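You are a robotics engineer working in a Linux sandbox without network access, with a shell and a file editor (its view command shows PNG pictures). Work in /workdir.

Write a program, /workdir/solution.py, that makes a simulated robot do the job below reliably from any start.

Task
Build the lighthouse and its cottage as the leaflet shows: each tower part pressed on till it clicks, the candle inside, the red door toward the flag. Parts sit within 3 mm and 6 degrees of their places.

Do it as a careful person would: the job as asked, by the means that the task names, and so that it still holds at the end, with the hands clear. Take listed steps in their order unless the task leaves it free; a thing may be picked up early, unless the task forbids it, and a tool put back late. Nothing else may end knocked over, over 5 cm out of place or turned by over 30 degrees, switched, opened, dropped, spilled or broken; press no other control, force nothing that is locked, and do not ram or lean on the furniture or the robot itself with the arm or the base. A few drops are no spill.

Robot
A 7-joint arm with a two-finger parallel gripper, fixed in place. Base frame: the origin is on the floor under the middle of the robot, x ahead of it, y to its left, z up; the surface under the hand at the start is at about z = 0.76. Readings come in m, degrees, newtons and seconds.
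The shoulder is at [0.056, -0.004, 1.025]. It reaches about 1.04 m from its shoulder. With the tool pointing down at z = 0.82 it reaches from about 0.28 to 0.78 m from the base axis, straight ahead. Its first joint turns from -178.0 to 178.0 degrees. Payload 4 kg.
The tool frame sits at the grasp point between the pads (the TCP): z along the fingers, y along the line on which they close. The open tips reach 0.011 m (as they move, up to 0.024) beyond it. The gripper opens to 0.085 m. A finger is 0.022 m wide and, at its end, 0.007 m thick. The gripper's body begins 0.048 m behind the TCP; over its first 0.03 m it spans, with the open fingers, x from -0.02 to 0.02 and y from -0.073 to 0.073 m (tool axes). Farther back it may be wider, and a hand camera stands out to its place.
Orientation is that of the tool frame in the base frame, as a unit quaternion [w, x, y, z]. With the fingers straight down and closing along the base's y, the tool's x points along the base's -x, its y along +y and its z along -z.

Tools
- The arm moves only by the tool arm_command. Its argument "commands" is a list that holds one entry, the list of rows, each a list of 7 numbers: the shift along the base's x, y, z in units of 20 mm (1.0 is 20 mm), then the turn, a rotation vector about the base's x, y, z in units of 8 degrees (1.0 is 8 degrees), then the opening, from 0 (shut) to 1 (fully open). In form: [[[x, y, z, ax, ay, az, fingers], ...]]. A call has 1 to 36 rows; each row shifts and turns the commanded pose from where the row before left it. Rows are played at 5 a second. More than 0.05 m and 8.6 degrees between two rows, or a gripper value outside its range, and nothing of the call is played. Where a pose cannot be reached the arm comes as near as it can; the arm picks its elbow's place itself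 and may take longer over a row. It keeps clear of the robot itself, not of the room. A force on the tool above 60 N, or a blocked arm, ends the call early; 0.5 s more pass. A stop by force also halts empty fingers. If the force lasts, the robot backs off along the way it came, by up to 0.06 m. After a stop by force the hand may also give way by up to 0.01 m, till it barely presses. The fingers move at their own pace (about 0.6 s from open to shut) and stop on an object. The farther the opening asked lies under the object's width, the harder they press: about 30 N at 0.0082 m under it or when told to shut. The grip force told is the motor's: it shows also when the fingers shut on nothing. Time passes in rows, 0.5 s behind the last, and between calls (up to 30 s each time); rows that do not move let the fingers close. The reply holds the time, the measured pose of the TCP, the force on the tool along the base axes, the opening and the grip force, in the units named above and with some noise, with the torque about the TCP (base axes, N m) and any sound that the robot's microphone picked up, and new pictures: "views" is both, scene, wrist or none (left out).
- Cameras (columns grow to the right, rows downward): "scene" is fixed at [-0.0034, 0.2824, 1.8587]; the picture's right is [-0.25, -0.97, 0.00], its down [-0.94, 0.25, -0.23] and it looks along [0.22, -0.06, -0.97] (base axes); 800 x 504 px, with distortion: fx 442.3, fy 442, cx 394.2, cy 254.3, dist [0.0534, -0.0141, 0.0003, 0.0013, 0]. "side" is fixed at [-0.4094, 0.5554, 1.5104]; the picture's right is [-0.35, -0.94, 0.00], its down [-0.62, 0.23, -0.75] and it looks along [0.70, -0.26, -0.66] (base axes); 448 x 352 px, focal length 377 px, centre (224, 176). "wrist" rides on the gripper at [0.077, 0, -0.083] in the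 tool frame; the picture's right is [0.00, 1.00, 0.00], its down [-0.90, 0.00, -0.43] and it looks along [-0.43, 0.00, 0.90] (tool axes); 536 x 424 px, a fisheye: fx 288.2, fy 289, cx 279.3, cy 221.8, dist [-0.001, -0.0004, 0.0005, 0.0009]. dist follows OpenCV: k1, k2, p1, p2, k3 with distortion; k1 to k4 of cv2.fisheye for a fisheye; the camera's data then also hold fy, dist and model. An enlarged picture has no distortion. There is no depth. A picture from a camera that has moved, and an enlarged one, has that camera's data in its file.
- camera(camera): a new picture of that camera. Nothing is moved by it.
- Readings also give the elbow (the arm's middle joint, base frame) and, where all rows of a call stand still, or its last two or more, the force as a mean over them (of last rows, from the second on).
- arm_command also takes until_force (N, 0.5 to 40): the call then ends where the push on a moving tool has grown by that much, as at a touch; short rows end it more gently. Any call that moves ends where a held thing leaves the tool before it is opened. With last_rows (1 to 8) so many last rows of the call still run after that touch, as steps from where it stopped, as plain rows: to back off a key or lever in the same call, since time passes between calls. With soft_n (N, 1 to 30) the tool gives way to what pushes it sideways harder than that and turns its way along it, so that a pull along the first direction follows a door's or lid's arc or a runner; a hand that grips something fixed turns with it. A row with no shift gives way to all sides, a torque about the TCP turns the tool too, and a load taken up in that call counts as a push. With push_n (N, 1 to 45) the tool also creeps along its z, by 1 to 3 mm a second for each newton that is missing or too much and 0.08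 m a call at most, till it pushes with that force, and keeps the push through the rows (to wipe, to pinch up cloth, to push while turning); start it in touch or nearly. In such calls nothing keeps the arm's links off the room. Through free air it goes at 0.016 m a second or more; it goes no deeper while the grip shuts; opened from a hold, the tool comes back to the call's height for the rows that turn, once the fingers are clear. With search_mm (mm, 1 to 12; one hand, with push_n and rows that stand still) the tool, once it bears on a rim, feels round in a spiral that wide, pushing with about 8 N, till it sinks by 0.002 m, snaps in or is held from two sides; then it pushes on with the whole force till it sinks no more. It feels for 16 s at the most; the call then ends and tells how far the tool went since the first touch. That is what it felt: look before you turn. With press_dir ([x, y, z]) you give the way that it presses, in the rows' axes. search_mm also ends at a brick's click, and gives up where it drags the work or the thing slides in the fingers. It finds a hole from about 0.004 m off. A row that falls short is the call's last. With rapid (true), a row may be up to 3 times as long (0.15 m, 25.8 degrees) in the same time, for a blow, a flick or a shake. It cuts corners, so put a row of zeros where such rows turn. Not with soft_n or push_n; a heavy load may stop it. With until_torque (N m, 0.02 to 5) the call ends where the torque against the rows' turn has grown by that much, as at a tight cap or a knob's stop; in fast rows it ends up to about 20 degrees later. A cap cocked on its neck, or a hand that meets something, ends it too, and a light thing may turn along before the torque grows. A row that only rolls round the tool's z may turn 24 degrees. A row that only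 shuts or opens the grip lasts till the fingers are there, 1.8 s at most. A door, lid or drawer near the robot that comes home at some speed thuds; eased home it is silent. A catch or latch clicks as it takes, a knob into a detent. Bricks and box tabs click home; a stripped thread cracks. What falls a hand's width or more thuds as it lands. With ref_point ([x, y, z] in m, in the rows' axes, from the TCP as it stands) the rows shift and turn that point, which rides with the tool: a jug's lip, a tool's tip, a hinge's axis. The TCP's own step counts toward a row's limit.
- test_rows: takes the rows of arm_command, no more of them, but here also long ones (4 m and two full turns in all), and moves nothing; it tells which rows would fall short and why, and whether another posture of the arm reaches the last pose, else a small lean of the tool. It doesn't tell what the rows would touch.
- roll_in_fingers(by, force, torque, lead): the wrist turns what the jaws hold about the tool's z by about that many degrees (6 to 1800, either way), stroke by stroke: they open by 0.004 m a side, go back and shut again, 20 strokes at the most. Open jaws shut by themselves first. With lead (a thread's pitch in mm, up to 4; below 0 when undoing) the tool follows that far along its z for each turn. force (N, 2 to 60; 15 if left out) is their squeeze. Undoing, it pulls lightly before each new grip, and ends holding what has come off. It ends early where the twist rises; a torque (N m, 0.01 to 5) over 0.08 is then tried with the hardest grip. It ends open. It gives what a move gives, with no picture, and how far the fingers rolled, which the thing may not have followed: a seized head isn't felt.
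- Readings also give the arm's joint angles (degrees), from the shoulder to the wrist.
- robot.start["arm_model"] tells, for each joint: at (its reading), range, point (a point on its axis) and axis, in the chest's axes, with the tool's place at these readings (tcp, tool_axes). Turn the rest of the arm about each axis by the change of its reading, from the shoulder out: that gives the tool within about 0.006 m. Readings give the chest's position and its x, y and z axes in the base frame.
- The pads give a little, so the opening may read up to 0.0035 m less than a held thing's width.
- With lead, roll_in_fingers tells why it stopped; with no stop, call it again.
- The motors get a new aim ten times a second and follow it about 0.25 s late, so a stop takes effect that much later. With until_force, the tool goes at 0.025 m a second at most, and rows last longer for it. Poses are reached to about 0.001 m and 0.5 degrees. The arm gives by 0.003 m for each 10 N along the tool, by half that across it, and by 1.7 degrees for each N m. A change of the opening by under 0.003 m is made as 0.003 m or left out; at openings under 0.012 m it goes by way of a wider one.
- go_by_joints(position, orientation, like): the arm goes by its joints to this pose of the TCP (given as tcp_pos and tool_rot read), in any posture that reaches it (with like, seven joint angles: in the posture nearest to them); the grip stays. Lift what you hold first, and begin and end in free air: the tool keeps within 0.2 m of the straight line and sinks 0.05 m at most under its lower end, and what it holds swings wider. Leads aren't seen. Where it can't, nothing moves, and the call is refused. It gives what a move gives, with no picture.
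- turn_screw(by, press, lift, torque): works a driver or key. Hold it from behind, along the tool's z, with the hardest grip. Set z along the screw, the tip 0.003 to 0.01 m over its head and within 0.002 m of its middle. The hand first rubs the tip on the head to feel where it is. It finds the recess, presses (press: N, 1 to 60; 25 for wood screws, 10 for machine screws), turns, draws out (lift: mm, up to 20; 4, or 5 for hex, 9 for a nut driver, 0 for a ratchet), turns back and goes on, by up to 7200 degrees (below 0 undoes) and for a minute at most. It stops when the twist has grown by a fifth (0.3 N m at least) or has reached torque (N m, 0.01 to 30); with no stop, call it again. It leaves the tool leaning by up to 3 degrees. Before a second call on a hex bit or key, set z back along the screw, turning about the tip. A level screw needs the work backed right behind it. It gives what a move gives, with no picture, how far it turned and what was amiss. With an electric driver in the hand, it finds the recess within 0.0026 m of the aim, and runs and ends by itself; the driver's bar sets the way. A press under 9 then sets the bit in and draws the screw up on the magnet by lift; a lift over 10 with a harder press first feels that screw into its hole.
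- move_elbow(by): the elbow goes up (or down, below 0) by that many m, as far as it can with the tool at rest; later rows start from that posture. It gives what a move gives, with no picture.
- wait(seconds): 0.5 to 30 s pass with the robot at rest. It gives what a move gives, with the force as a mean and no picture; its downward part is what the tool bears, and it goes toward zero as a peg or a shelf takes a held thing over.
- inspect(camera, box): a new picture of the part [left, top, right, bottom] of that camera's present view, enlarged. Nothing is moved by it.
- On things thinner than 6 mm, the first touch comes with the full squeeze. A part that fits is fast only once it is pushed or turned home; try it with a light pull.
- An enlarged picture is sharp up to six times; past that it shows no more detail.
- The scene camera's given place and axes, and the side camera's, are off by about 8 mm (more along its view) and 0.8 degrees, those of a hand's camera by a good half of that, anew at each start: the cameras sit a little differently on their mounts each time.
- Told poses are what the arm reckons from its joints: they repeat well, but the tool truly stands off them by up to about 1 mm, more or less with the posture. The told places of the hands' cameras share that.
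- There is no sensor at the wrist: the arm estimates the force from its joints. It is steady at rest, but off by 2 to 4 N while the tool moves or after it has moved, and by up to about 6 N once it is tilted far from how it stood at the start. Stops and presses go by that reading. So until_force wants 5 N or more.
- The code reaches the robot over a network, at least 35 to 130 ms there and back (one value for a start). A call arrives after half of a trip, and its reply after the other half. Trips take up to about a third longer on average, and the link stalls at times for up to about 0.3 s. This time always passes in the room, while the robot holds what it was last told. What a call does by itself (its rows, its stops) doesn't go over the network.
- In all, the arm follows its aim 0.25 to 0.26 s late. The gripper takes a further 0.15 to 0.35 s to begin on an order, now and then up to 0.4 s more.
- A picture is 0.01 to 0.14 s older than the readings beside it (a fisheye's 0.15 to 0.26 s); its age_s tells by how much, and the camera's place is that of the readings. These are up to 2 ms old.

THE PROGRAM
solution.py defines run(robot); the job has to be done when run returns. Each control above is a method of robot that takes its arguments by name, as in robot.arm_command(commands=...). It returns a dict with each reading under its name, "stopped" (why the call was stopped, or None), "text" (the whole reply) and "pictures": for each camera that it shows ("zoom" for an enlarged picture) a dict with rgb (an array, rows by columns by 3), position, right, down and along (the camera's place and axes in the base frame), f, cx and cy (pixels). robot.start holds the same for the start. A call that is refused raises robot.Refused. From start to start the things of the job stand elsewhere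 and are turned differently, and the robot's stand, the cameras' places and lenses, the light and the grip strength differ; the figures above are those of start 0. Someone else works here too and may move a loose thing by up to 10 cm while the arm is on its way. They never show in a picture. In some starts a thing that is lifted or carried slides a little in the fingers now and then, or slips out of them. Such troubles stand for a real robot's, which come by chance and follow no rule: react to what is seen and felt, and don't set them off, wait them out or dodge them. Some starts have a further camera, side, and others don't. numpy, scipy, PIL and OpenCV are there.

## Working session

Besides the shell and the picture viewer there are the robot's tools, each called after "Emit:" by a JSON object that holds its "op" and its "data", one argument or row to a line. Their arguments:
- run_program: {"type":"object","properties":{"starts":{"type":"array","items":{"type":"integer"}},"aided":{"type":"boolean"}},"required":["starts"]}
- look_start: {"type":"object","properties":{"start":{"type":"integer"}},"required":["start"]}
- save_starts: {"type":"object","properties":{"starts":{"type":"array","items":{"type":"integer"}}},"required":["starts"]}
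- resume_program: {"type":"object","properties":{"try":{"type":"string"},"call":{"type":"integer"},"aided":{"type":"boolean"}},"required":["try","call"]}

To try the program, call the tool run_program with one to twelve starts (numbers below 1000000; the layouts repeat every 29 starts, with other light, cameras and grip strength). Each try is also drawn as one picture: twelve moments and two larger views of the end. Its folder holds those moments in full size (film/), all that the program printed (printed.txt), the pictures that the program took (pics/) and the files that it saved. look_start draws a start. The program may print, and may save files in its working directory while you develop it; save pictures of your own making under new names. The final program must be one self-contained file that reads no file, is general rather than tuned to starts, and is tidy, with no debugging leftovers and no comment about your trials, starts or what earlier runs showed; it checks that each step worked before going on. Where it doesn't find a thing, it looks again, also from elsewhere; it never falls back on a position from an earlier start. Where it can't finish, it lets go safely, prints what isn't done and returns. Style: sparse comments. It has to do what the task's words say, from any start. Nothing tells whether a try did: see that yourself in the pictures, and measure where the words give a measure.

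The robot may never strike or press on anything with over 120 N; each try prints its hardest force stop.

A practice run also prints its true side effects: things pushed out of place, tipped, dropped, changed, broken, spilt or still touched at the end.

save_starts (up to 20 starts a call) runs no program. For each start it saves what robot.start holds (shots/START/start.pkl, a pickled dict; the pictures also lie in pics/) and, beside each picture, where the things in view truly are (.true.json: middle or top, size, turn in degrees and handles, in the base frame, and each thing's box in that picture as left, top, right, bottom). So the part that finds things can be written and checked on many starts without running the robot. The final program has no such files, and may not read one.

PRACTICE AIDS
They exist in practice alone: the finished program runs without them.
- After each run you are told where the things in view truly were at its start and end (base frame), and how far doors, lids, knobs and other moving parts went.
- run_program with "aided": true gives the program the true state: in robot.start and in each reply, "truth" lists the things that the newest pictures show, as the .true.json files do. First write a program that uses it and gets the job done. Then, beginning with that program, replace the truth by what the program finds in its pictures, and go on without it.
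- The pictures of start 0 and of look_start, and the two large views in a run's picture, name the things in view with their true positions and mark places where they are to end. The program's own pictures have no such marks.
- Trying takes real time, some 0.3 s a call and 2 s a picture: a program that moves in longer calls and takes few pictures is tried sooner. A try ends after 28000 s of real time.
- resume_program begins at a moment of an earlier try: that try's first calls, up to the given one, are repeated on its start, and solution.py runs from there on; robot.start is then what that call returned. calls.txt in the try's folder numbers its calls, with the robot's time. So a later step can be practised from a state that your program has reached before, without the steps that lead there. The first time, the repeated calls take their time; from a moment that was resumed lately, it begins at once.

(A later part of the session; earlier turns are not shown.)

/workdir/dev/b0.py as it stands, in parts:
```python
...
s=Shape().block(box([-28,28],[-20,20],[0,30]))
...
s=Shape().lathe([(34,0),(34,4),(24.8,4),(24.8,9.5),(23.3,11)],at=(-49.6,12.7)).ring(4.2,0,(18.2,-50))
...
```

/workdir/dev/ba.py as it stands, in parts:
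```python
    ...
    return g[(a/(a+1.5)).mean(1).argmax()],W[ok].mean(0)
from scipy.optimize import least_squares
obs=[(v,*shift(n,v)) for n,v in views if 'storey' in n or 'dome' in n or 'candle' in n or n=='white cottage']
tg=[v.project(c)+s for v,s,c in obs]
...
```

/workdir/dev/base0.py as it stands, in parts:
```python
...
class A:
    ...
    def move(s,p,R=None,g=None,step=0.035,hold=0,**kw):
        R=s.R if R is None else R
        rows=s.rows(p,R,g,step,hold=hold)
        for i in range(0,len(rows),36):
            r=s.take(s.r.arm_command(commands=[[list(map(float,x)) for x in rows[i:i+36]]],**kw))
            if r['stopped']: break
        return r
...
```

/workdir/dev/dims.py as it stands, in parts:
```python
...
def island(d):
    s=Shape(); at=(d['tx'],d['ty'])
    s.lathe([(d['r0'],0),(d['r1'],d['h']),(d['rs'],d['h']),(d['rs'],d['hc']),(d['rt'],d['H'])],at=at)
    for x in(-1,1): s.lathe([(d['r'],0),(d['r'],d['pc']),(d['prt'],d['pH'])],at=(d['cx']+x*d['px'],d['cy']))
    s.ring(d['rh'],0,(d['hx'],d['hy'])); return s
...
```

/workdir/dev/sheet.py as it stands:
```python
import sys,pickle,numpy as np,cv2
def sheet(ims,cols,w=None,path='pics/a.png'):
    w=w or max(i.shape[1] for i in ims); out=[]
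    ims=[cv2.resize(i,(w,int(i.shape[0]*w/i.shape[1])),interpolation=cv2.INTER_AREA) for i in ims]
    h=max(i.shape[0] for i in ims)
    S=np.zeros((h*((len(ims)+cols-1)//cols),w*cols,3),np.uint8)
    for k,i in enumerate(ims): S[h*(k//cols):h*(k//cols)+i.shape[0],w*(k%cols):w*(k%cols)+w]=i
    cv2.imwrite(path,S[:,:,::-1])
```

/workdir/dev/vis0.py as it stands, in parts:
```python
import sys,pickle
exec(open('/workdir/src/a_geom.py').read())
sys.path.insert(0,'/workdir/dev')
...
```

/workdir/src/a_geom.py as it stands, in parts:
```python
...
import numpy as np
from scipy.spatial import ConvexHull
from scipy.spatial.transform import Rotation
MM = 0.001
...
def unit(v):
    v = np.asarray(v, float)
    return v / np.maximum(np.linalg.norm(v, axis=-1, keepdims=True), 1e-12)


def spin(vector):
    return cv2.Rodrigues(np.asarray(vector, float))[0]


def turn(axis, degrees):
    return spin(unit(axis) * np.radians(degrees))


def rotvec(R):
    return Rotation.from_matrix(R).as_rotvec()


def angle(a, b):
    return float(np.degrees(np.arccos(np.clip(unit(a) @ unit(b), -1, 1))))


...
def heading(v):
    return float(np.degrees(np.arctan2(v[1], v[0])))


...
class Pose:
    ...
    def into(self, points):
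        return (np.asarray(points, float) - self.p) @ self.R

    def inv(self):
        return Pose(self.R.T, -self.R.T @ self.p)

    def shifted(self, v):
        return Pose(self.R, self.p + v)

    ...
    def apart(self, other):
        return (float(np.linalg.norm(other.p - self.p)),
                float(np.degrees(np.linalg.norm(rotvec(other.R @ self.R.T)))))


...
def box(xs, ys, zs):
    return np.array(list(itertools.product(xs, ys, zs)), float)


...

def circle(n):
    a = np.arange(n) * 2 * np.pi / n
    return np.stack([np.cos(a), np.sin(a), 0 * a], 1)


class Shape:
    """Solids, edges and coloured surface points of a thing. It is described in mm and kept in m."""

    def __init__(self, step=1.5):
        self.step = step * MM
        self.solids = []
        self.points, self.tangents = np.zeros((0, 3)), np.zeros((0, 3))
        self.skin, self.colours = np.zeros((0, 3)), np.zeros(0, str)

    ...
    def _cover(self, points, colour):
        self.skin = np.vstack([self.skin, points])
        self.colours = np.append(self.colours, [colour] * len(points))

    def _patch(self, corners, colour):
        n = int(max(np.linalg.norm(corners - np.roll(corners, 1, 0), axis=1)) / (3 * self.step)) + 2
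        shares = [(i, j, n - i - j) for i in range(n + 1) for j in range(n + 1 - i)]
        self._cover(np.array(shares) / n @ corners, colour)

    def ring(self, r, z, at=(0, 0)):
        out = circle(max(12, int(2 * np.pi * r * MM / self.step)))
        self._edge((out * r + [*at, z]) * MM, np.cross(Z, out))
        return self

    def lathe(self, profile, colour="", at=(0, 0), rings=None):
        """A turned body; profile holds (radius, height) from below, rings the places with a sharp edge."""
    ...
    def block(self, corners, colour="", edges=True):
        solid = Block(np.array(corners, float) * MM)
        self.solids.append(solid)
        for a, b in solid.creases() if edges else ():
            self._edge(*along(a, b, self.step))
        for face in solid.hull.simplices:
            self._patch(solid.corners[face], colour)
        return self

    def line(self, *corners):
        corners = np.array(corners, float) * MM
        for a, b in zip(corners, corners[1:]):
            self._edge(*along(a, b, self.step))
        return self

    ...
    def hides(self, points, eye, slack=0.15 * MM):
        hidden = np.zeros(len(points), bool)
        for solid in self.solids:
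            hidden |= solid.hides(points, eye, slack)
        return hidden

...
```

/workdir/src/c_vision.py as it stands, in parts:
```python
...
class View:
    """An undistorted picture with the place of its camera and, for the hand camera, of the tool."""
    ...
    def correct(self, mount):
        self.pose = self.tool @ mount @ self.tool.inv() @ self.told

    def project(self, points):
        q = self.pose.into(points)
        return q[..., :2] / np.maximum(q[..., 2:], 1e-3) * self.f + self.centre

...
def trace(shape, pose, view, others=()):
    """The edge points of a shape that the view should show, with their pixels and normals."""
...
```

View /workdir/pics/a.png

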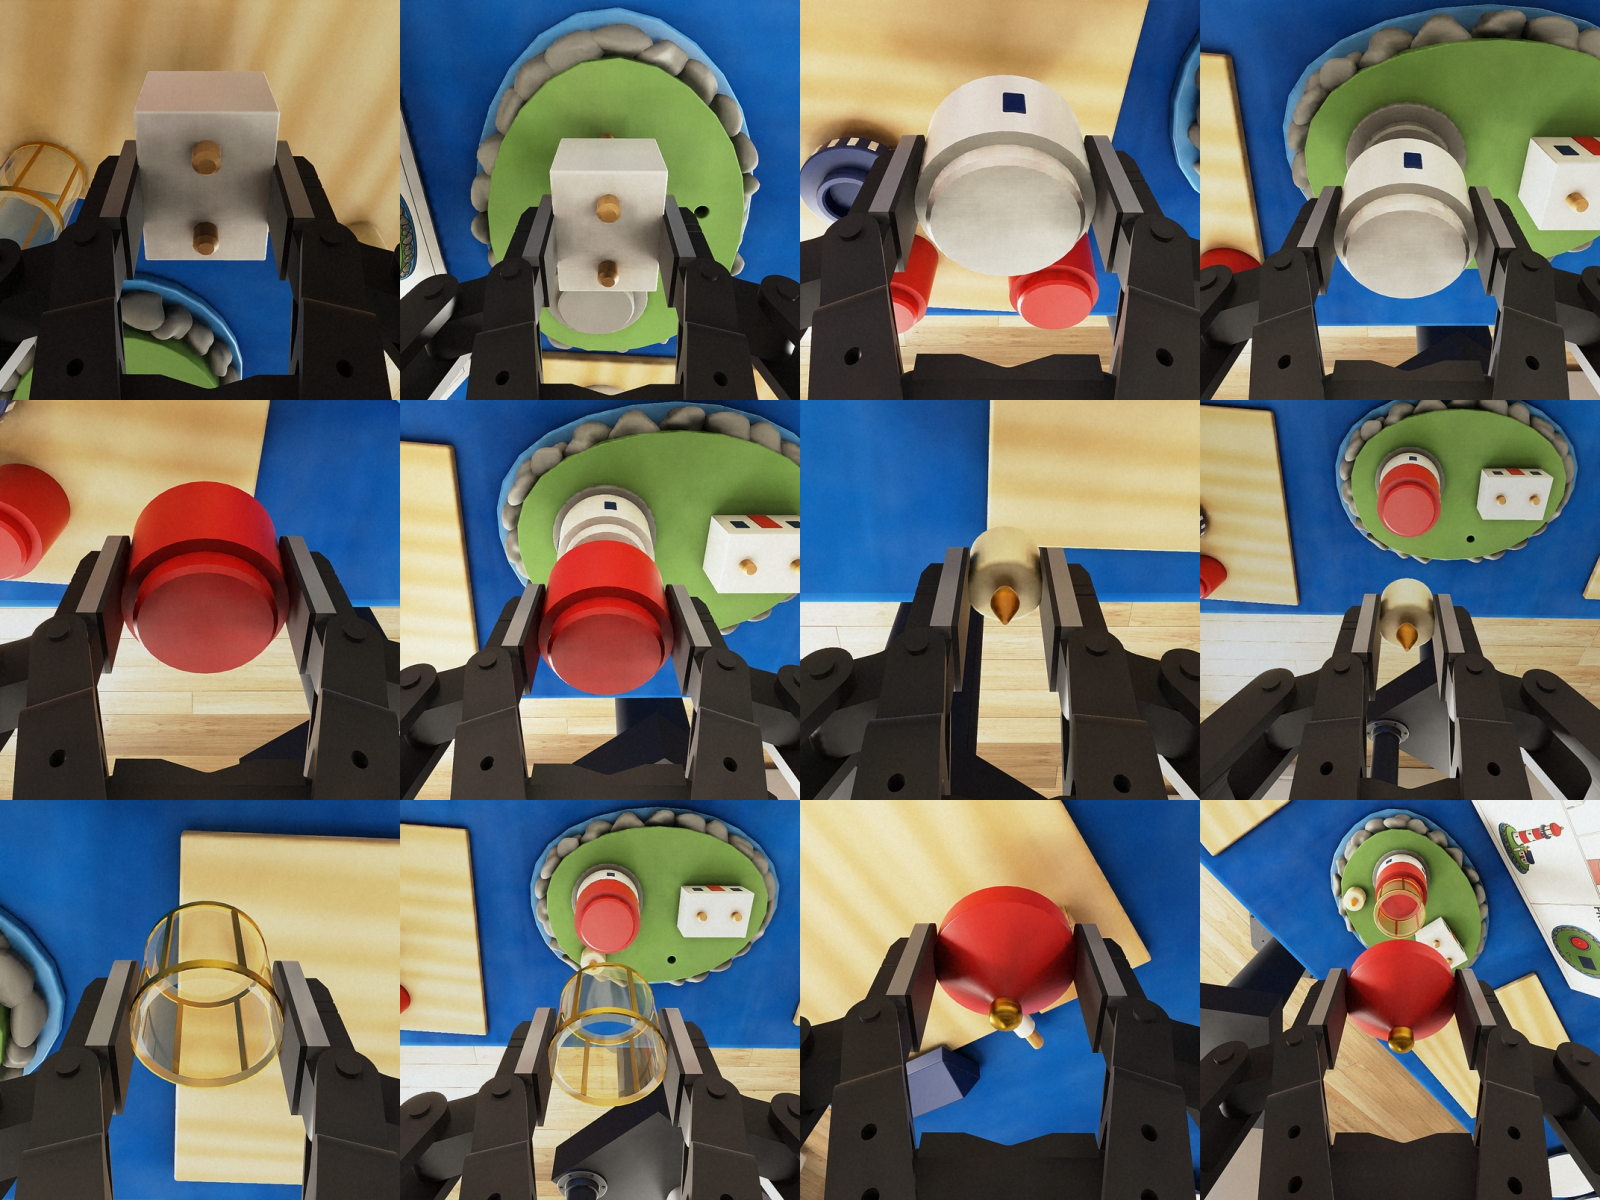

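```bash
cd /workdir; for r in shots/2 runs/004_start2 runs/007_start2; do cut -c1-200 $r/pics/000_wrist.json; echo; done; python3 -c "
import cv2,numpy as np
a=[cv2.imread(f'{r}/pics/000_wrist.png',0).astype(np.float32)[280:,:200] for r in ('shots/2','runs/004_start2','runs/007_start2')]
print(cv2.phaseCorrelate(a[0],a[1]),cv2.phaseCorrelate(a[1],a[2]),np.abs(a[1]-a[2]).mean())
"
cat > dev/lib.py <<'E'
import sys,pickle,json,glob
sys.path.insert(0,'/workdir/dev')
from sheet import sheet
def draw(shape,pose,v,img=None,k=1,col=(0,255,0)):
    img=cv2.resize(v.rgb,None,fx=k,fy=k,interpolation=cv2.INTER_CUBIC) if img is None else img
    for p in trace(shape,pose,v)[1]: cv2.circle(img,tuple(np.round(((p+.5)*k-.5)*16).astype(np.int32)),14,col,-1,cv2.LINE_AA,4)
    return img
E
cat > dev/g3.py <<'E'
for f in ('src/a_geom.py','dev/b0.py','src/c_vision.py','dev/lib.py'): exec(open(f).read())
fix=Pose(spin(np.radians([0.17,0.07,-0.15])),[.0031,-.00176,-.00305])
def pads(gap):
    half=gap*500; tip=np.sqrt(57.5**2-(half-5.5)**2)-33; s=Shape(.7)
    for side in(-1,1): s.line((11,side*half,tip-38),(11,side*half,tip),(11,side*(half+7),tip),(11,side*(half+7),tip-38),(11,side*half,tip-38))
    return s
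ims=[]
for run,ids in (('004',(15,16)),('006',(1,3)),('007',(0,5))):
    V=pickle.load(open(f'runs/{run}_start2/views.pkl','rb'))
    for i in ids:
        d=V[i]; T=Pose(d['R'],d['p']); v=View(d['pic'],T,d.get('gap',.0851),fix); v.tool=None
        t=T.inv()@v.told; print(run,(t.p*1e3).round(1),round(v.f),v.centre)
        im=draw(pads(v.gap),T,v,k=2); c=v.project(T([.011,0,-.005]))*2; y=int(np.clip(c[1]-150,0,1072-300)); ims.append(im[y:y+300])
sheet(ims,2,800)
E
python3 dev/g3.py
```

```text
{"position": [0.3669, 0.3146, 1.1328], "right": [-0.0009, 1.0, 0.0007], "down": [0.9025, 0.0005, 0.4306], "along": [0.4306, 0.001, -0.9025], "f": 288.2, "cx": 279.3, "cy": 221.8, "fy": 289.0, "dist": 

{"position": [0.3669, 0.3146, 1.1328], "right": [-0.0009, 1.0, 0.0007], "down": [0.9025, 0.0005, 0.4306], "along": [0.4306, 0.001, -0.9025], "f": 288.2, "cx": 279.3, "cy": 221.8, "fy": 289.0, "dist": 

{"position": [0.3669, 0.3146, 1.1328], "right": [-0.0009, 1.0, 0.0007], "down": [0.9025, 0.0005, 0.4306], "along": [0.4306, 0.001, -0.9025], "f": 288.2, "cx": 279.3, "cy": 221.8, "fy": 289.0, "dist": 

((0.0, 0.0), 1.0) ((0.0, 0.0), 1.0) 0.0
004 [ 76.1   0.4 -83.6] 415 [269.6 269.4]
004 [ 77.5   1.1 -83.3] 413 [268.5 269.4]
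006 [ 76.7   0.1 -82. ] 295 [266.3 160.9]
006 [ 76.5   0.  -82.2] 295 [266.3 160.9]
007 [ 75.9  -0.7 -83.2] 837 [273.8 332.4]
007 [ 77.7  -0.5 -83. ] 485 [268.5 110. ]
```

View /workdir/pics/a.png

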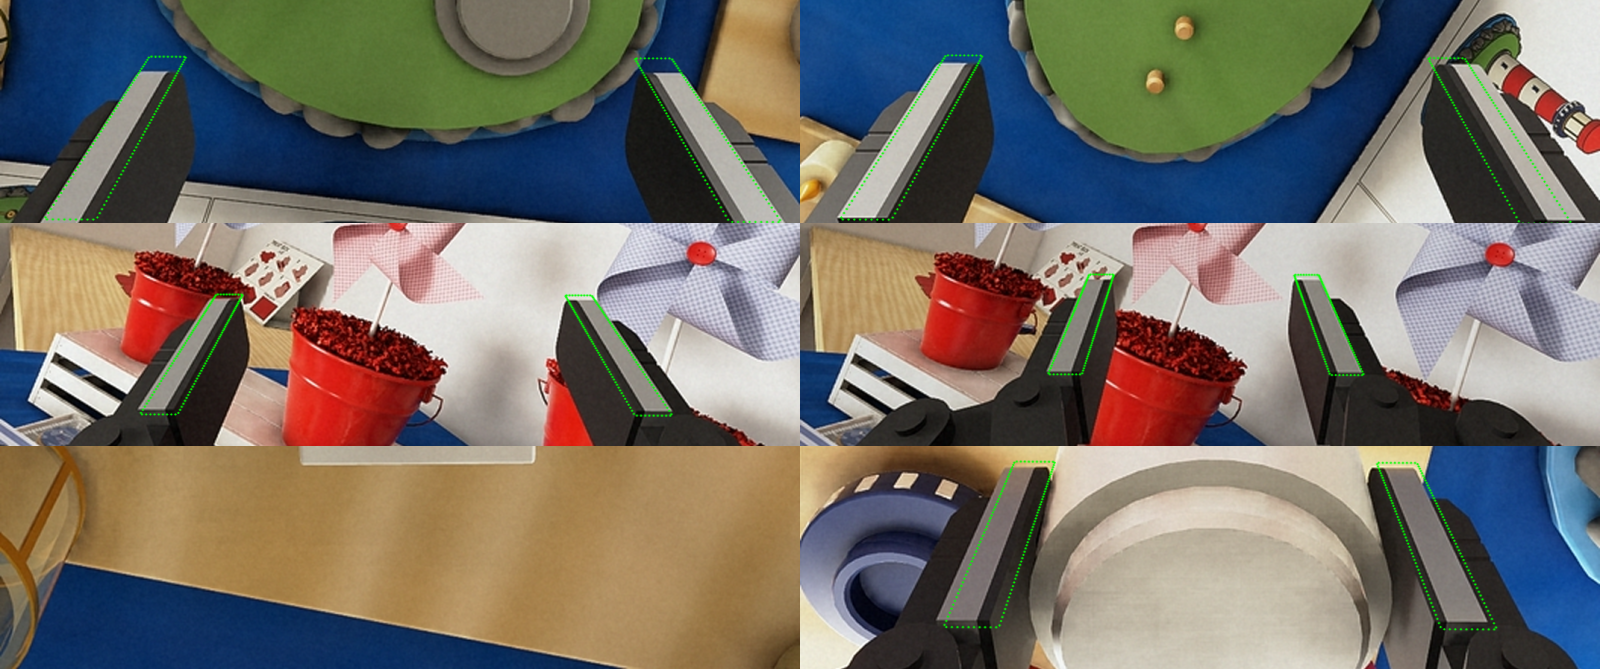

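```bash
cd /workdir; grep -v '^$' runs/007_start2/printed.txt | cut -c1-130 | sed -n 76,112p | grep -v '^  \(lift\|relax\|-[13579]\|[136]\) '; cat > dev/g4.py <<'E'
for f in ('src/a_geom.py','dev/b0.py','src/c_vision.py','dev/lib.py'): exec(open(f).read())
V=pickle.load(open('runs/007_start2/views.pkl','rb'))
last={}
for i,d in enumerate(V):
    for t in d['truth'] or []:
        n=t['name']
        if n not in S and n not in last: print(t['name'],t['centre'],t['size'],t['yaw'],t['tilt'],t['foot_top_z'])
        if n in last and ('small' in n or 'gallery' in n or 'board' in n) and last[n]!=t['centre']: print('  moved',i,d['tag'],n,last[n],t['centre'])
        last[n]=t['centre']
for s in range(20):
    T={t['name']:t for f in glob.glob(f'shots/{s}/pics/*.true.json') for t in json.load(open(f))['things']}
    for n in T:
        if n not in S and n not in last: print(s,T[n]); last[n]=0
E
python3 dev/g4.py
```

```text
  done [-14.3   0.3 -15.8] 5.8 0.13
small red storey
  fit [-1.4  2.8  0.9] 0.75 [53.4, 42.3, -37.8, 81.7, 26.7, 65.6, -64.9]
  at t 135.8 [0.1966, 0.5066, 0.8009] F [1.5, 1.2, -1.0] gap 0.0591 0.0 []
  shut t 137.4 [0.197, 0.5063, 0.8011] F [1.1, 1.2, -1.4] gap 0.0 25.8 ['mean force: [1.14, 1.23, -1.45]']
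  held [ 6.69  3.83 36.93] [-0.223 -0.085 -0.971] exp [ 0.    0.   29.93] 0.06
  err [103.4 -86.2  31.7] [33.0, 55.8, -35.6, 41.7, 19.0, 98.5, -40.7]
  err [103.9 -87.1  12.2] [1.6, 2.2, -1.5] 0.0
  -11 [103.6 -86.7 -10.1] t 153.1 [0.4518, 0.4307, 0.9173] F [0.3, 2.1, -0.6] gap 0.0 26.7 []
  done [-0.1 -1.9  6. ] 3.8 0.16
blue gallery
  fit [ 9.1 -0.1  0.4] 0.47 [67.2, 49.2, -18.2, 64.5, 14.8, 67.9, -50.6]
  at t 166.4 [0.2168, 0.5872, 0.7831] F [-1.0, 2.3, 6.1] gap 0.0729 3.0 []
  shut t 168.4 [0.2207, 0.5892, 0.793] F [3.3, 0.7, 20.1] gap 0.0 23.1 ['mean force: [2.04, -0.54, 16.11]']
  held [ 6.17  3.33 29.47] [-0.167 -0.055 -0.984] exp [ 0.    0.   25.48] 0.06
  err [-1.2  0.3 29.2] [51.1, 49.9, -19.2, 44.2, 7.1, 94.3, -30.0]
  err [-0.5  0.2 10.7] [1.7, 1.2, -0.4] 0.0
cottage board [0.578, 0.221, 0.775] [0.27, 0.24, 0.031] -47.0 0 [0.76, 0.791]
striped menu card [0.835, 0.264, 0.799] [0.175, 0.1, 0.001] -76.0 51 [0.76, 0.838]
lighthouse leaflet [0.558, 0.601, 0.893] [0.42, 0.193, 0.265] -45.0 0 [0.76, 1.025]
wrapped whale biscuit [0.912, 0.297, 0.831] [0.104, 0.08, 0.018] -74.0 0 [0.822, 0.84]
tower board [0.135, 0.65, 0.764] [0.27, 0.24, 0.009] -50.0 0 [0.76, 0.769]
marshmallow pop [0.709, 0.737, 0.874] [0.028, 0.028, 0.131] -45.0 5 [0.807, 0.941]
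wrapped sailboat biscuit [0.341, 0.912, 0.831] [0.104, 0.08, 0.018] -9.0 0 [0.822, 0.84]
wrapped lifebuoy biscuit [0.223, 0.931, 0.813] [0.104, 0.08, 0.018] -10.0 0 [0.804, 0.822]
long woven basket [0.282, 0.922, 0.797] [0.497, 0.11, 0.074] -10.0 0 [0.76, 0.834]
  moved 13 small white storey held blue gallery [0.135, 0.65, 0.781] [0.145, 0.648, 0.781]
  moved 21 blue gallery held small white storey [0.101, 0.723, 0.788] [0.087, 0.741, 0.788]
  moved 21 blue gallery held small red storey [0.095, 0.591, 0.788] [0.081, 0.61, 0.788]
  moved 21 blue gallery held blue gallery [0.145, 0.648, 0.781] [0.132, 0.665, 0.781]
  moved 21 blue gallery held tower board [0.135, 0.65, 0.764] [0.118, 0.676, 0.764]
```

```bash
cd /workdir; python3 - <<'E'
s=open('/workdir/src/a_geom.py').read()
s=s.replace('''    def __init__(self, step=1.5):
        self.step = step * MM
''','''    def __init__(self, step=1.5, clear=False):
        self.step, self.clear = step * MM, clear
''')
s=s.replace('''        for solid in self.solids:
            hidden |= solid.hides''','''        for solid in () if self.clear else self.solids:
            hidden |= solid.hides''')
s=s.replace('''        for face in solid.hull.simplices:
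            self._patch(solid.corners[face], colour)
        return self
''','''        points = np.vstack([solid.corners] + [fill(solid.corners[f], 2 * self.step) for f in solid.hull.simplices])
        kept = np.union1d(np.arange(len(solid.corners)), thinned(points, 3 * self.step))
        self._cover(points[kept], colour)
        return self
''')
a=s.index('    def _patch'); b=s.index('    def ring(')
s=s[:a]+s[b:]
s=s.replace('''def circle(n):''','''def fill(triangle, step):
    n = int(max(np.linalg.norm(triangle - np.roll(triangle, 1, 0), axis=1)) / step) + 1
    return np.array([(i, j, n - i - j) for i in range(n + 1) for j in range(n + 1 - i)]) / n @ triangle


def thinned(points, size):
    return np.unique(np.round(points / size), axis=0, return_index=True)[1]


def circle(n):''')
s=s.replace("from scipy.spatial import ConvexHull","from scipy.optimize import least_squares\nfrom scipy.spatial import ConvexHull")
open('/workdir/src/a_geom.py','w').write(s)
E
cat > src/b_parts.py <<'E'


# ---------------------------------------------------------------- the things (mm)

BOARD_TOP, GRASS = 9 * MM, 30 * MM
TOWER_AT, COTTAGE_AT, FLAG_AT = (-49.6, 12.7), (48.5, 6.7), (18.2, -50.0)


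def island_shape():
    shape = Shape().lathe([(34, 0), (34, 4), (24.8, 4), (24.8, 9.5), (23.3, 11)], at=TOWER_AT)
    for side in (-15, 15):
        shape.lathe([(3.8, 0), (3.8, 5.5), (2.3, 7)], at=(COTTAGE_AT[0] + side, COTTAGE_AT[1]))
    return shape.ring(4.2, 0, FLAG_AT)


def shore_shape():
    rim = circle(24)
    return Shape(6).block([*(rim * [128, 93, 0] - Z * 30), *(rim * [120, 85, 0] - Z * 8), *(rim * [106, 74, 0])],
                          edges=False)


def storey_shape(r, colour):
    return Shape().lathe([(r, 0), (r - 2, 32), (r - 6.2, 32), (r - 6.2, 37.5), (r - 7.7, 39)], colour).ring(r - 4, 0)


def cottage_shape():
    shape = Shape().block(box([-28, 28], [-20, 20], [0, 30]), "white")
    for x in (-1, 1):
        shape.lathe([(3.8, 30), (3.8, 35.5), (2.3, 37)], at=(15 * x, 0)).ring(4.2, 0, (15 * x, 0))
        for y in (-20.1, 20.1):
            shape.line(*[(x * u, y, z) for u, z in ((13, 11.4), (21, 11.4), (21, 21.8), (13, 21.8), (13, 11.4))])
    return shape


def roof_shape():
    shape = Shape().block([*box([-30.2, 30.2], [-22, 22], [0, 8.4]), (-30.2, 0, 25.8), (30.2, 0, 25.8)], "navy")
    return shape.ring(4.2, 0, (-15, 0)).ring(4.2, 0, (15, 0))


def flag_shape():
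    shape = Shape(1.2).lathe([(2.6, 0), (3.8, 1.3), (3.8, 16.6)], rings=[0])
    shape.lathe([(6.5, 16.6), (6.5, 46.8), (3.2, 51.2), (3.2, 89.5)], "white", rings=[0, 1])
    shape.lathe([(3.2, 89.5), (4.8, 92), (4.8, 96.2), (1.5, 99)], rings=[0, 3])
    pennant = [(3, 0, 67.2), (34.2, 0, 77.4), (3, 0, 87.5)]
    return shape.block([(x, y, z) for x, _, z in pennant for y in (-0.1, 0.1)], "yellow", edges=False).line(*pennant)


def gallery_shape():
    profile = [(21, 0), (21, 9), (29, 9), (29, 18), (16.8, 18), (16.8, 23.5), (15.3, 25)]
    return Shape().lathe(profile, "navy").ring(13, 25).ring(17, 0)


def candle_shape():
    return Shape(1).lathe([(12, 0), (12, 18)], "cream").lathe([(2, 18), (4.3, 24), (0.7, 33)], "yellow", rings=[1])


def lantern_shape():
    return Shape(clear=True).lathe([(21, 0), (21, 38.2)]).ring(21, 3.1).ring(21, 35.1)


def dome_shape():
    shape = Shape().lathe([(25.7, 0), (25.7, 11), (3.3, 28)], "red", rings=[0, 1]).ring(21.3, 0)
    return shape.lathe([(3, 28), (4.8, 31.3), (4.8, 34.8), (1, 38.3)], rings=[1, 2])


ISLAND, SHORE = island_shape(), shore_shape()
BOARD = Shape(5).block(box([-135, 135], [-120, 120], [-9, 0]))
HOLDER = Shape().block(box([-20, 20], [-20, 20], [0, 22])).ring(4.4, 22)


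class Part:
    """seat: its place on the island. period: the turn after which it looks the same (0: any).
    entry: how deep it slides on. bands: (width, bottom, top, directions) where the pads can take it.
    rests: (tip about x, tip about y) in which it can lie, the wanted one first."""

    def __init__(self, name, shape, colour, at, height, period, entry, bands, rests, clicks=False):
        self.name, self.shape, self.colour, self.period, self.clicks = name, shape, colour, period, clicks
        self.seat, self.entry, self.bands = Pose(None, np.array([*at, height]) * MM), entry * MM, bands
        self.rests = [turn(Y, about_y) @ turn(X, about_x) for about_x, about_y in rests]
        self.round = period <= 90
        self.pose, self.placed = None, False


def kit():
    """The parts in the leaflet's order."""
    around = range(0, 360, 15)
    rolls = [(0, 0), (90, 0), (180, 0)]
    parts = [
        Part("cottage", cottage_shape(), "white", COTTAGE_AT, 0, 360, 7,
             [(40, 8, 30, (0, 180)), (56, 8, 30, (90, 270))], [(0, 0), (90, 0), (-90, 0), (0, 90), (0, -90), (165, 0)]),
        Part("flag", flag_shape(), "yellow", FLAG_AT, -16.6, 360, 16.6,
             [(13, 19, 46, around), (9.6, 90, 98, around), (6.4, 53, 66, around), (7.6, 2, 15, around)],
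             [(90, 10), (-90, 10)]),
        Part("roof", roof_shape(), "navy", COTTAGE_AT, 30, 180, 7,
             [(60.4, 2.5, 18, (90, 270)), (44, 1.5, 8.4, (0, 180))], [(0, 0), (142, 0), (90, 0), (0, 90)])]
    for i, name in enumerate(("large white", "large red", "small white", "small red")):
        r, colour = 29 - 2 * i, name.split()[1]
        parts.append(Part(name + " storey", storey_shape(r, colour), colour, TOWER_AT, 4 + 32 * i,
                          90 if colour == "white" else 0, 7, [(2 * r - 1, 8, 30, around)],
                          [(0, 0), (93.6, 0), (180, 0)], True))
    return parts + [
        Part("gallery", gallery_shape(), "navy", TOWER_AT, 132, 0, 7, [(58, 6, 18, around)],
             [(0, 0), (180, 0), (90, 0), (45, 0), (150, 0)], True),
        Part("candle", candle_shape(), "cream", TOWER_AT, 150, 0, 7, [(24, 8.5, 18, around)], rolls[:2]),
        Part("lantern", lantern_shape(), "", TOWER_AT, 150, 0, 7, [(42, 12, 36, around)], rolls[:2], True),
        Part("dome", dome_shape(), "red", TOWER_AT, 181, 0, 7, [(51.4, 2, 11, around)],
             [(0, 0), (133, 0), (90, 0)], True)]


# ---------------------------------------------------------------- the hand (mm, tool frame)

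OPEN = 0.085
CAMERA = Pose([[0, -0.9026, -0.4305], [1, 0, 0], [0, -0.4305, 0.9026]], (0.077, 0, -0.083))


def tip_reach(gap):
    """How far the finger tips stand beyond the TCP at this opening."""
    return np.sqrt(0.0575 ** 2 - (gap / 2 - 0.0055) ** 2) - 0.033


@functools.lru_cache(maxsize=None)
def hand_shape(gap):
    half, tip = gap / 2, tip_reach(gap * MM) / MM
    shape = Shape(1.3)
    for side in ([1, 1, 1], [1, -1, 1]):
        shape.block(box([-11, 11], [half, half + 7], [tip - 38, tip]) * side, "finger", False)
        shape.block(box([-7.5, 7.5], [half + 7, half + 13.5], [tip - 45, tip - 6]) * side, "finger", False)
    shape.step = 2.5 * MM
    for side in ([1, 1, 1], [1, -1, 1]):
        knee = box([-13.5, 13.5], [half + 1.5, half + 14], [tip - 39, tip - 48])
        shape.block(np.vstack([knee, box([-19.5, 19.5], [7, 19], [-78])]) * side, "link", False)
        elbow = box([-11, 11], [half + 12, half + 32], [tip - 46, tip - 58])
        shape.block(np.vstack([elbow, box([-11, 11], [35, 59 + gap / 9], [-82 - gap / 9])]) * side, "link", False)
    return shape.block([*box([-16, 16], [-18, 18], [-48]), *box([-31, 31], [-37, 37], [-82])], "link", False)


def hand(gap):
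    return hand_shape(round(gap / MM))


def wrist_points():
    shape = Shape(4).lathe([(38, -350), (38, -82)])
    shape.block([*box([54, 84], [-13, 13], [-117, -83]), *box([30, 40], [-6, 6], [-120])])
    return shape.block(box([30, 67], [-42, 42], [-162, -128])).block(box([-51, -30], [-15, 15], [-119, -79])).skin


WRIST = wrist_points()


@functools.lru_cache(maxsize=None)
def hand_cloud(gap):
    """Points on the hand at an opening in mm, and the berth that each should keep."""
    shape = hand_shape(gap)
    berth = np.r_[np.where(shape.colours == "finger", 0, 2 * MM), np.full(len(WRIST), 6 * MM)]
    return np.vstack([shape.skin, WRIST]), berth
E
cat > src/d_arm.py <<'E'


# ---------------------------------------------------------------- the arm

class Trouble(Exception):
    """A step did not go as planned."""


class Kinematics:
    def __init__(self, start):
        model = start["arm_model"]
        chest = Pose(np.array(start["chest axes"]).T, start["chest position"])
        self.zero, self.limits = np.radians(model["at"]), np.radians(model["range"])
        self.points, self.axes = chest(model["point"]), unit(np.array(model["axis"]) @ chest.R.T)
        self.tool = told_pose(start)

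    def forward(self, q):
        R, p = np.eye(3), np.zeros(3)
        points, axes = np.zeros((7, 3)), np.zeros((7, 3))
        for i in range(7):
            points[i], axes[i] = R @ self.points[i] + p, R @ self.axes[i]
            R = R @ spin(self.axes[i] * (q[i] - self.zero[i]))
            p = points[i] - R @ self.points[i]
        tool = Pose(R, p) @ self.tool
        return tool, np.vstack([np.cross(axes, tool.p - points).T, 0.2 * axes.T])

    def descend(self, pose, q):
        low, high = self.limits.T + np.radians([[5, 5, 5, 8, 5, 4, 8], [-5, -5, -5, -5, -5, -4, -8]])
        for i in range(40):
            tool, J = self.forward(q)
            error = np.r_[pose.p - tool.p, 0.2 * cv2.Rodrigues(pose.R @ tool.R.T)[0][:, 0]]
            if np.linalg.norm(error) < 0.7 * MM:
                return q
            inverse = J.T @ np.linalg.inv(J @ J.T + 2e-4 * np.eye(6))
            upright = -0.3 * q * [0, 0, 1, 0, 0, 0, 0] * (i < 6)
            step = inverse @ error + upright - inverse @ (J @ upright)
            q = np.clip(q + step / max(1, np.abs(step).max() / 0.6), low, high)
        return None

    def solve(self, pose):
        """Joint angles (degrees) with the elbow up that reach a pose, or None."""
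        wrist = pose.p - pose.R[:, 2] * np.linalg.norm(self.tool.p - self.points[5])
        span = np.linalg.norm(wrist - self.points[1])
        if not 0.25 < span < 0.745:
            return None
        found = []
        for roll, bend in ((0, 60), (0, -50), (90, 50), (-90, 50)):
            q = np.radians([heading(wrist[:2] - self.points[0, :2]), 45, 0, 75, roll, bend, 0])
            for last in (0, 120, -120):
                trial = np.r_[q[:6], np.radians(last)]
                if self.forward(trial)[0].R[:, 0] @ pose.R[:, 0] > self.forward(q)[0].R[:, 0] @ pose.R[:, 0]:
                    q = trial
            q = self.descend(pose, q)
            if q is not None:
                found.append(np.degrees(q))
                if abs(found[-1][4]) < 60:
                    break
        return min(found, key=strain, default=None)


def strain(q):
    """How awkward a posture is: 0 is easy, 1 is near a joint's end."""
    over = np.maximum([abs(q[2]) - 30, 35 - q[3], q[3] - 125, abs(q[4]) - 70, abs(q[5]) - 100, abs(q[6]) - 110], 0)
    return float(np.sum((over / [60, 25, 15, 90, 15, 55]) ** 2))


def told_pose(reply):
    w, x, y, z = reply["tool_rot"]
    return Pose(Rotation.from_quat([x, y, z, w]).as_matrix(), reply["tcp_pos"])


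class Arm:
    """Moves the tool. Poses are those that the hand camera implies; drift is their offset from the told ones."""

    def __init__(self, robot):
        self.robot, self.model, self.lens = robot, Kinematics(robot.start), robot.start["pictures"]["wrist"]
        self.mount, self.drift, self.snaps = Pose(), np.zeros(3), 0
        self.note(robot.start)
        self.aim, self.opening = self.told, min(self.gap, OPEN)

    def note(self, reply):
        self.told, self.gap = told_pose(reply), reply["finger_gap"]
        self.force, self.joints = np.array(reply["contact_force"]), np.array(reply["joint angles"])
        self.elbow, self.stopped = reply["elbow"], reply["stopped"]
        self.snaps += any(word in str(reply.get("heard", "")) for word in ("snap", "click"))

    @property
    def pose(self):
        return self.told.shifted(-self.drift)

    def rows(self, poses, pace, turn_pace):
        rows, last = [], self.aim
        for pose in poses:
            pose = pose.shifted(self.drift)
            shift, twist = pose.p - last.p, np.degrees(rotvec(pose.R @ last.R.T))
            n = int(max(np.linalg.norm(shift) / pace, np.linalg.norm(twist) / turn_pace)) + 1
            rows += [[*map(float, shift / n / 0.02), *map(float, twist / n / 8), float(self.opening / OPEN)]] * n
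            last = pose
        return rows

    def can_follow(self, poses):
        return "every row" in self.robot.test_rows(commands=[self.rows(poses, 1, 170)])["text"]

    def follow(self, poses, pace=0.02, pressing=False, **options):
        """Goes through the poses on straight lines; tells whether nothing stopped it."""
        rows = self.rows(poses, pace, 7.5)
        rows.append([0] * 6 + rows[0][6:])
        for i in range(0, len(rows), 36):
            self.note(self.robot.arm_command(commands=[rows[i:i + 36]], **options))
            if self.stopped:
                self.aim = self.told
                return False
        self.aim = poses[-1].shifted(self.drift)
        distance, degrees = self.aim.apart(self.told)
        if not pressing and (distance > 2.5 * MM or degrees > 1.2) and np.linalg.norm(self.force) < 7:
            self.aim = self.told
        return True

    def settle(self, pose, within=0.4 * MM):
        """Works off what the joints' friction leaves of a move."""
        for _ in range(4):
            error = pose.p - self.pose.p
            twist = rotvec(pose.R @ self.pose.R.T)
            if np.linalg.norm(error * [1, 1, 0.5]) < within and np.linalg.norm(twist) < np.radians(0.5):
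                break
            if not self.follow([Pose(spin(0.8 * twist) @ self.aim.R, self.aim.p - self.drift + 0.8 * error)]):
                break

    def grip(self, opening):
        self.opening = float(np.clip(opening, 0, OPEN))
        self.note(self.robot.arm_command(commands=[[[0] * 6 + [self.opening / OPEN]] * 3]))

    def swing_to(self, pose, joints):
        x, y, z, w = Rotation.from_matrix(pose.R).as_quat()
        try:
            self.note(self.robot.go_by_joints(position=(pose.p + self.drift).tolist(), like=joints.tolist(),
                                              orientation=[float(v) for v in (w, x, y, z)]))
        except self.robot.Refused:
            return False
        self.aim = self.told
        return not self.stopped

    def look(self, point, half):
        """An enlarged picture from the hand camera that spans so far round a point."""
        v = (self.pose @ self.mount @ CAMERA).into(point)
        centre = unit(v[:2]) * np.radians(angle(v, Z)) * self.lens["f"] + [self.lens["cx"], self.lens["cy"]]
        size = np.array(self.lens["rgb"].shape[1::-1])
        reach = min(np.arctan(half / np.linalg.norm(v)) * self.lens["f"], 170)
        centre = np.clip(centre, 60, size - 60)
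        corners = np.r_[np.maximum(centre - reach, 0), np.minimum(centre + reach, size)]
        picture = self.robot.inspect(camera="wrist", box=[int(c) for c in corners])["pictures"]["zoom"]
        view = View(picture)
        view.tool, view.gap = Pose(self.told.R, view.told.p - self.told.R @ CAMERA.p), self.gap
        view.correct(self.mount)
        self.drift = self.told.p - view.tool.p
        return view
E
cat > dev/g5.py <<'E'
for f in ('src/a_geom.py','src/b_parts.py','src/c_vision.py','src/d_arm.py','dev/lib.py'): exec(open(f).read())
import time
V=pickle.load(open('runs/004_start2/views.pkl','rb'))+pickle.load(open('runs/007_start2/views.pkl','rb'))
E=[];D=[]
for d in V:
    T=Pose(d['R'],d['p']); v=View(d['pic']); t=T.inv()@v.told; E.append(np.degrees(rotvec(CAMERA.R.T@t.R))); D.append(t.p*1e3)
print(np.mean(E,0),np.std(E,0),np.mean(D,0),np.std(D,0))
print(len(hand_cloud(40)[0]),[(len(p.shape.points),len(p.shape.skin)) for p in kit()])
st=pickle.load(open('shots/2/start.pkl','rb')); K=Kinematics(st)
print(np.round([np.array(K.forward(np.radians(d['q']))[0].apart(Pose(d['R'],d['p'])))*[1e3,1] for d in V[:37]],1).max(0))
t=time.time()
for d in V[:37:4]: print(d['q'],K.solve(Pose(d['R'],d['p'])) is not None and K.solve(Pose(d['R'],d['p'])).round())
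print(time.time()-t)
E
python3 dev/g5.py
```

```text
[ 0.02706059 -0.02080419  0.01821953] [0.05910295 0.06644973 0.04725391] [ 7.68274663e+01 -6.49828354e-03 -8.31958531e+01] [0.77025365 0.76392839 0.27691434]
2444 [(538, 558), (163, 558), (384, 483), (617, 991), (567, 919), (515, 807), (466, 746), (745, 854), (177, 519), (348, 659), (343, 579)]
[1.2 0.2]
[86.8, 34.8, -3.7, 103.1, 39.5, 9.5, 135.7] [ 90.  35.   1. 103.  25.   8. 149.]
[43.3, 74.6, -98.0, 64.9, 63.8, 101.0, 78.7] [ 68.  44.  -5.  66.  -9.  78. 123.]
[55.0, 84.1, -116.2, 60.5, 94.9, 108.4, 175.3] [  78.   46.    3.   62.  -10.   68. -141.]
[42.8, 70.0, -94.7, 126.0, 106.3, 82.1, 87.5] [108.  24.  21. 128.  30.  -6. 139.]
[37.2, 45.2, -33.2, 63.3, 13.2, 78.8, 96.4] [ 52.  41.  -1.  64.  -9.  78. 111.]
[15.2, 72.4, -83.4, 35.2, 59.5, 103.6, 99.5] [ 29.  58.  -4.  37.  -9.  94. 123.]
[-8.7, 82.8, -114.3, 64.5, 93.1, 106.2, 175.5] [  17.   44.    3.   66.   -9.   64. -139.]
[-17.7, 67.0, -106.1, 145.3, 96.5, 83.9, 82.5] False
[-20.7, 75.0, -94.2, 51.0, 65.6, 103.5, 91.7] [ -1.  51.  -5.  52.  -8.  85. 126.]
[-17.0, 85.9, -117.1, 69.1, 93.6, 109.2, 175.4] [   9.   43.    1.   71.   -9.   63. -136.]
0.022006988525390625
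```

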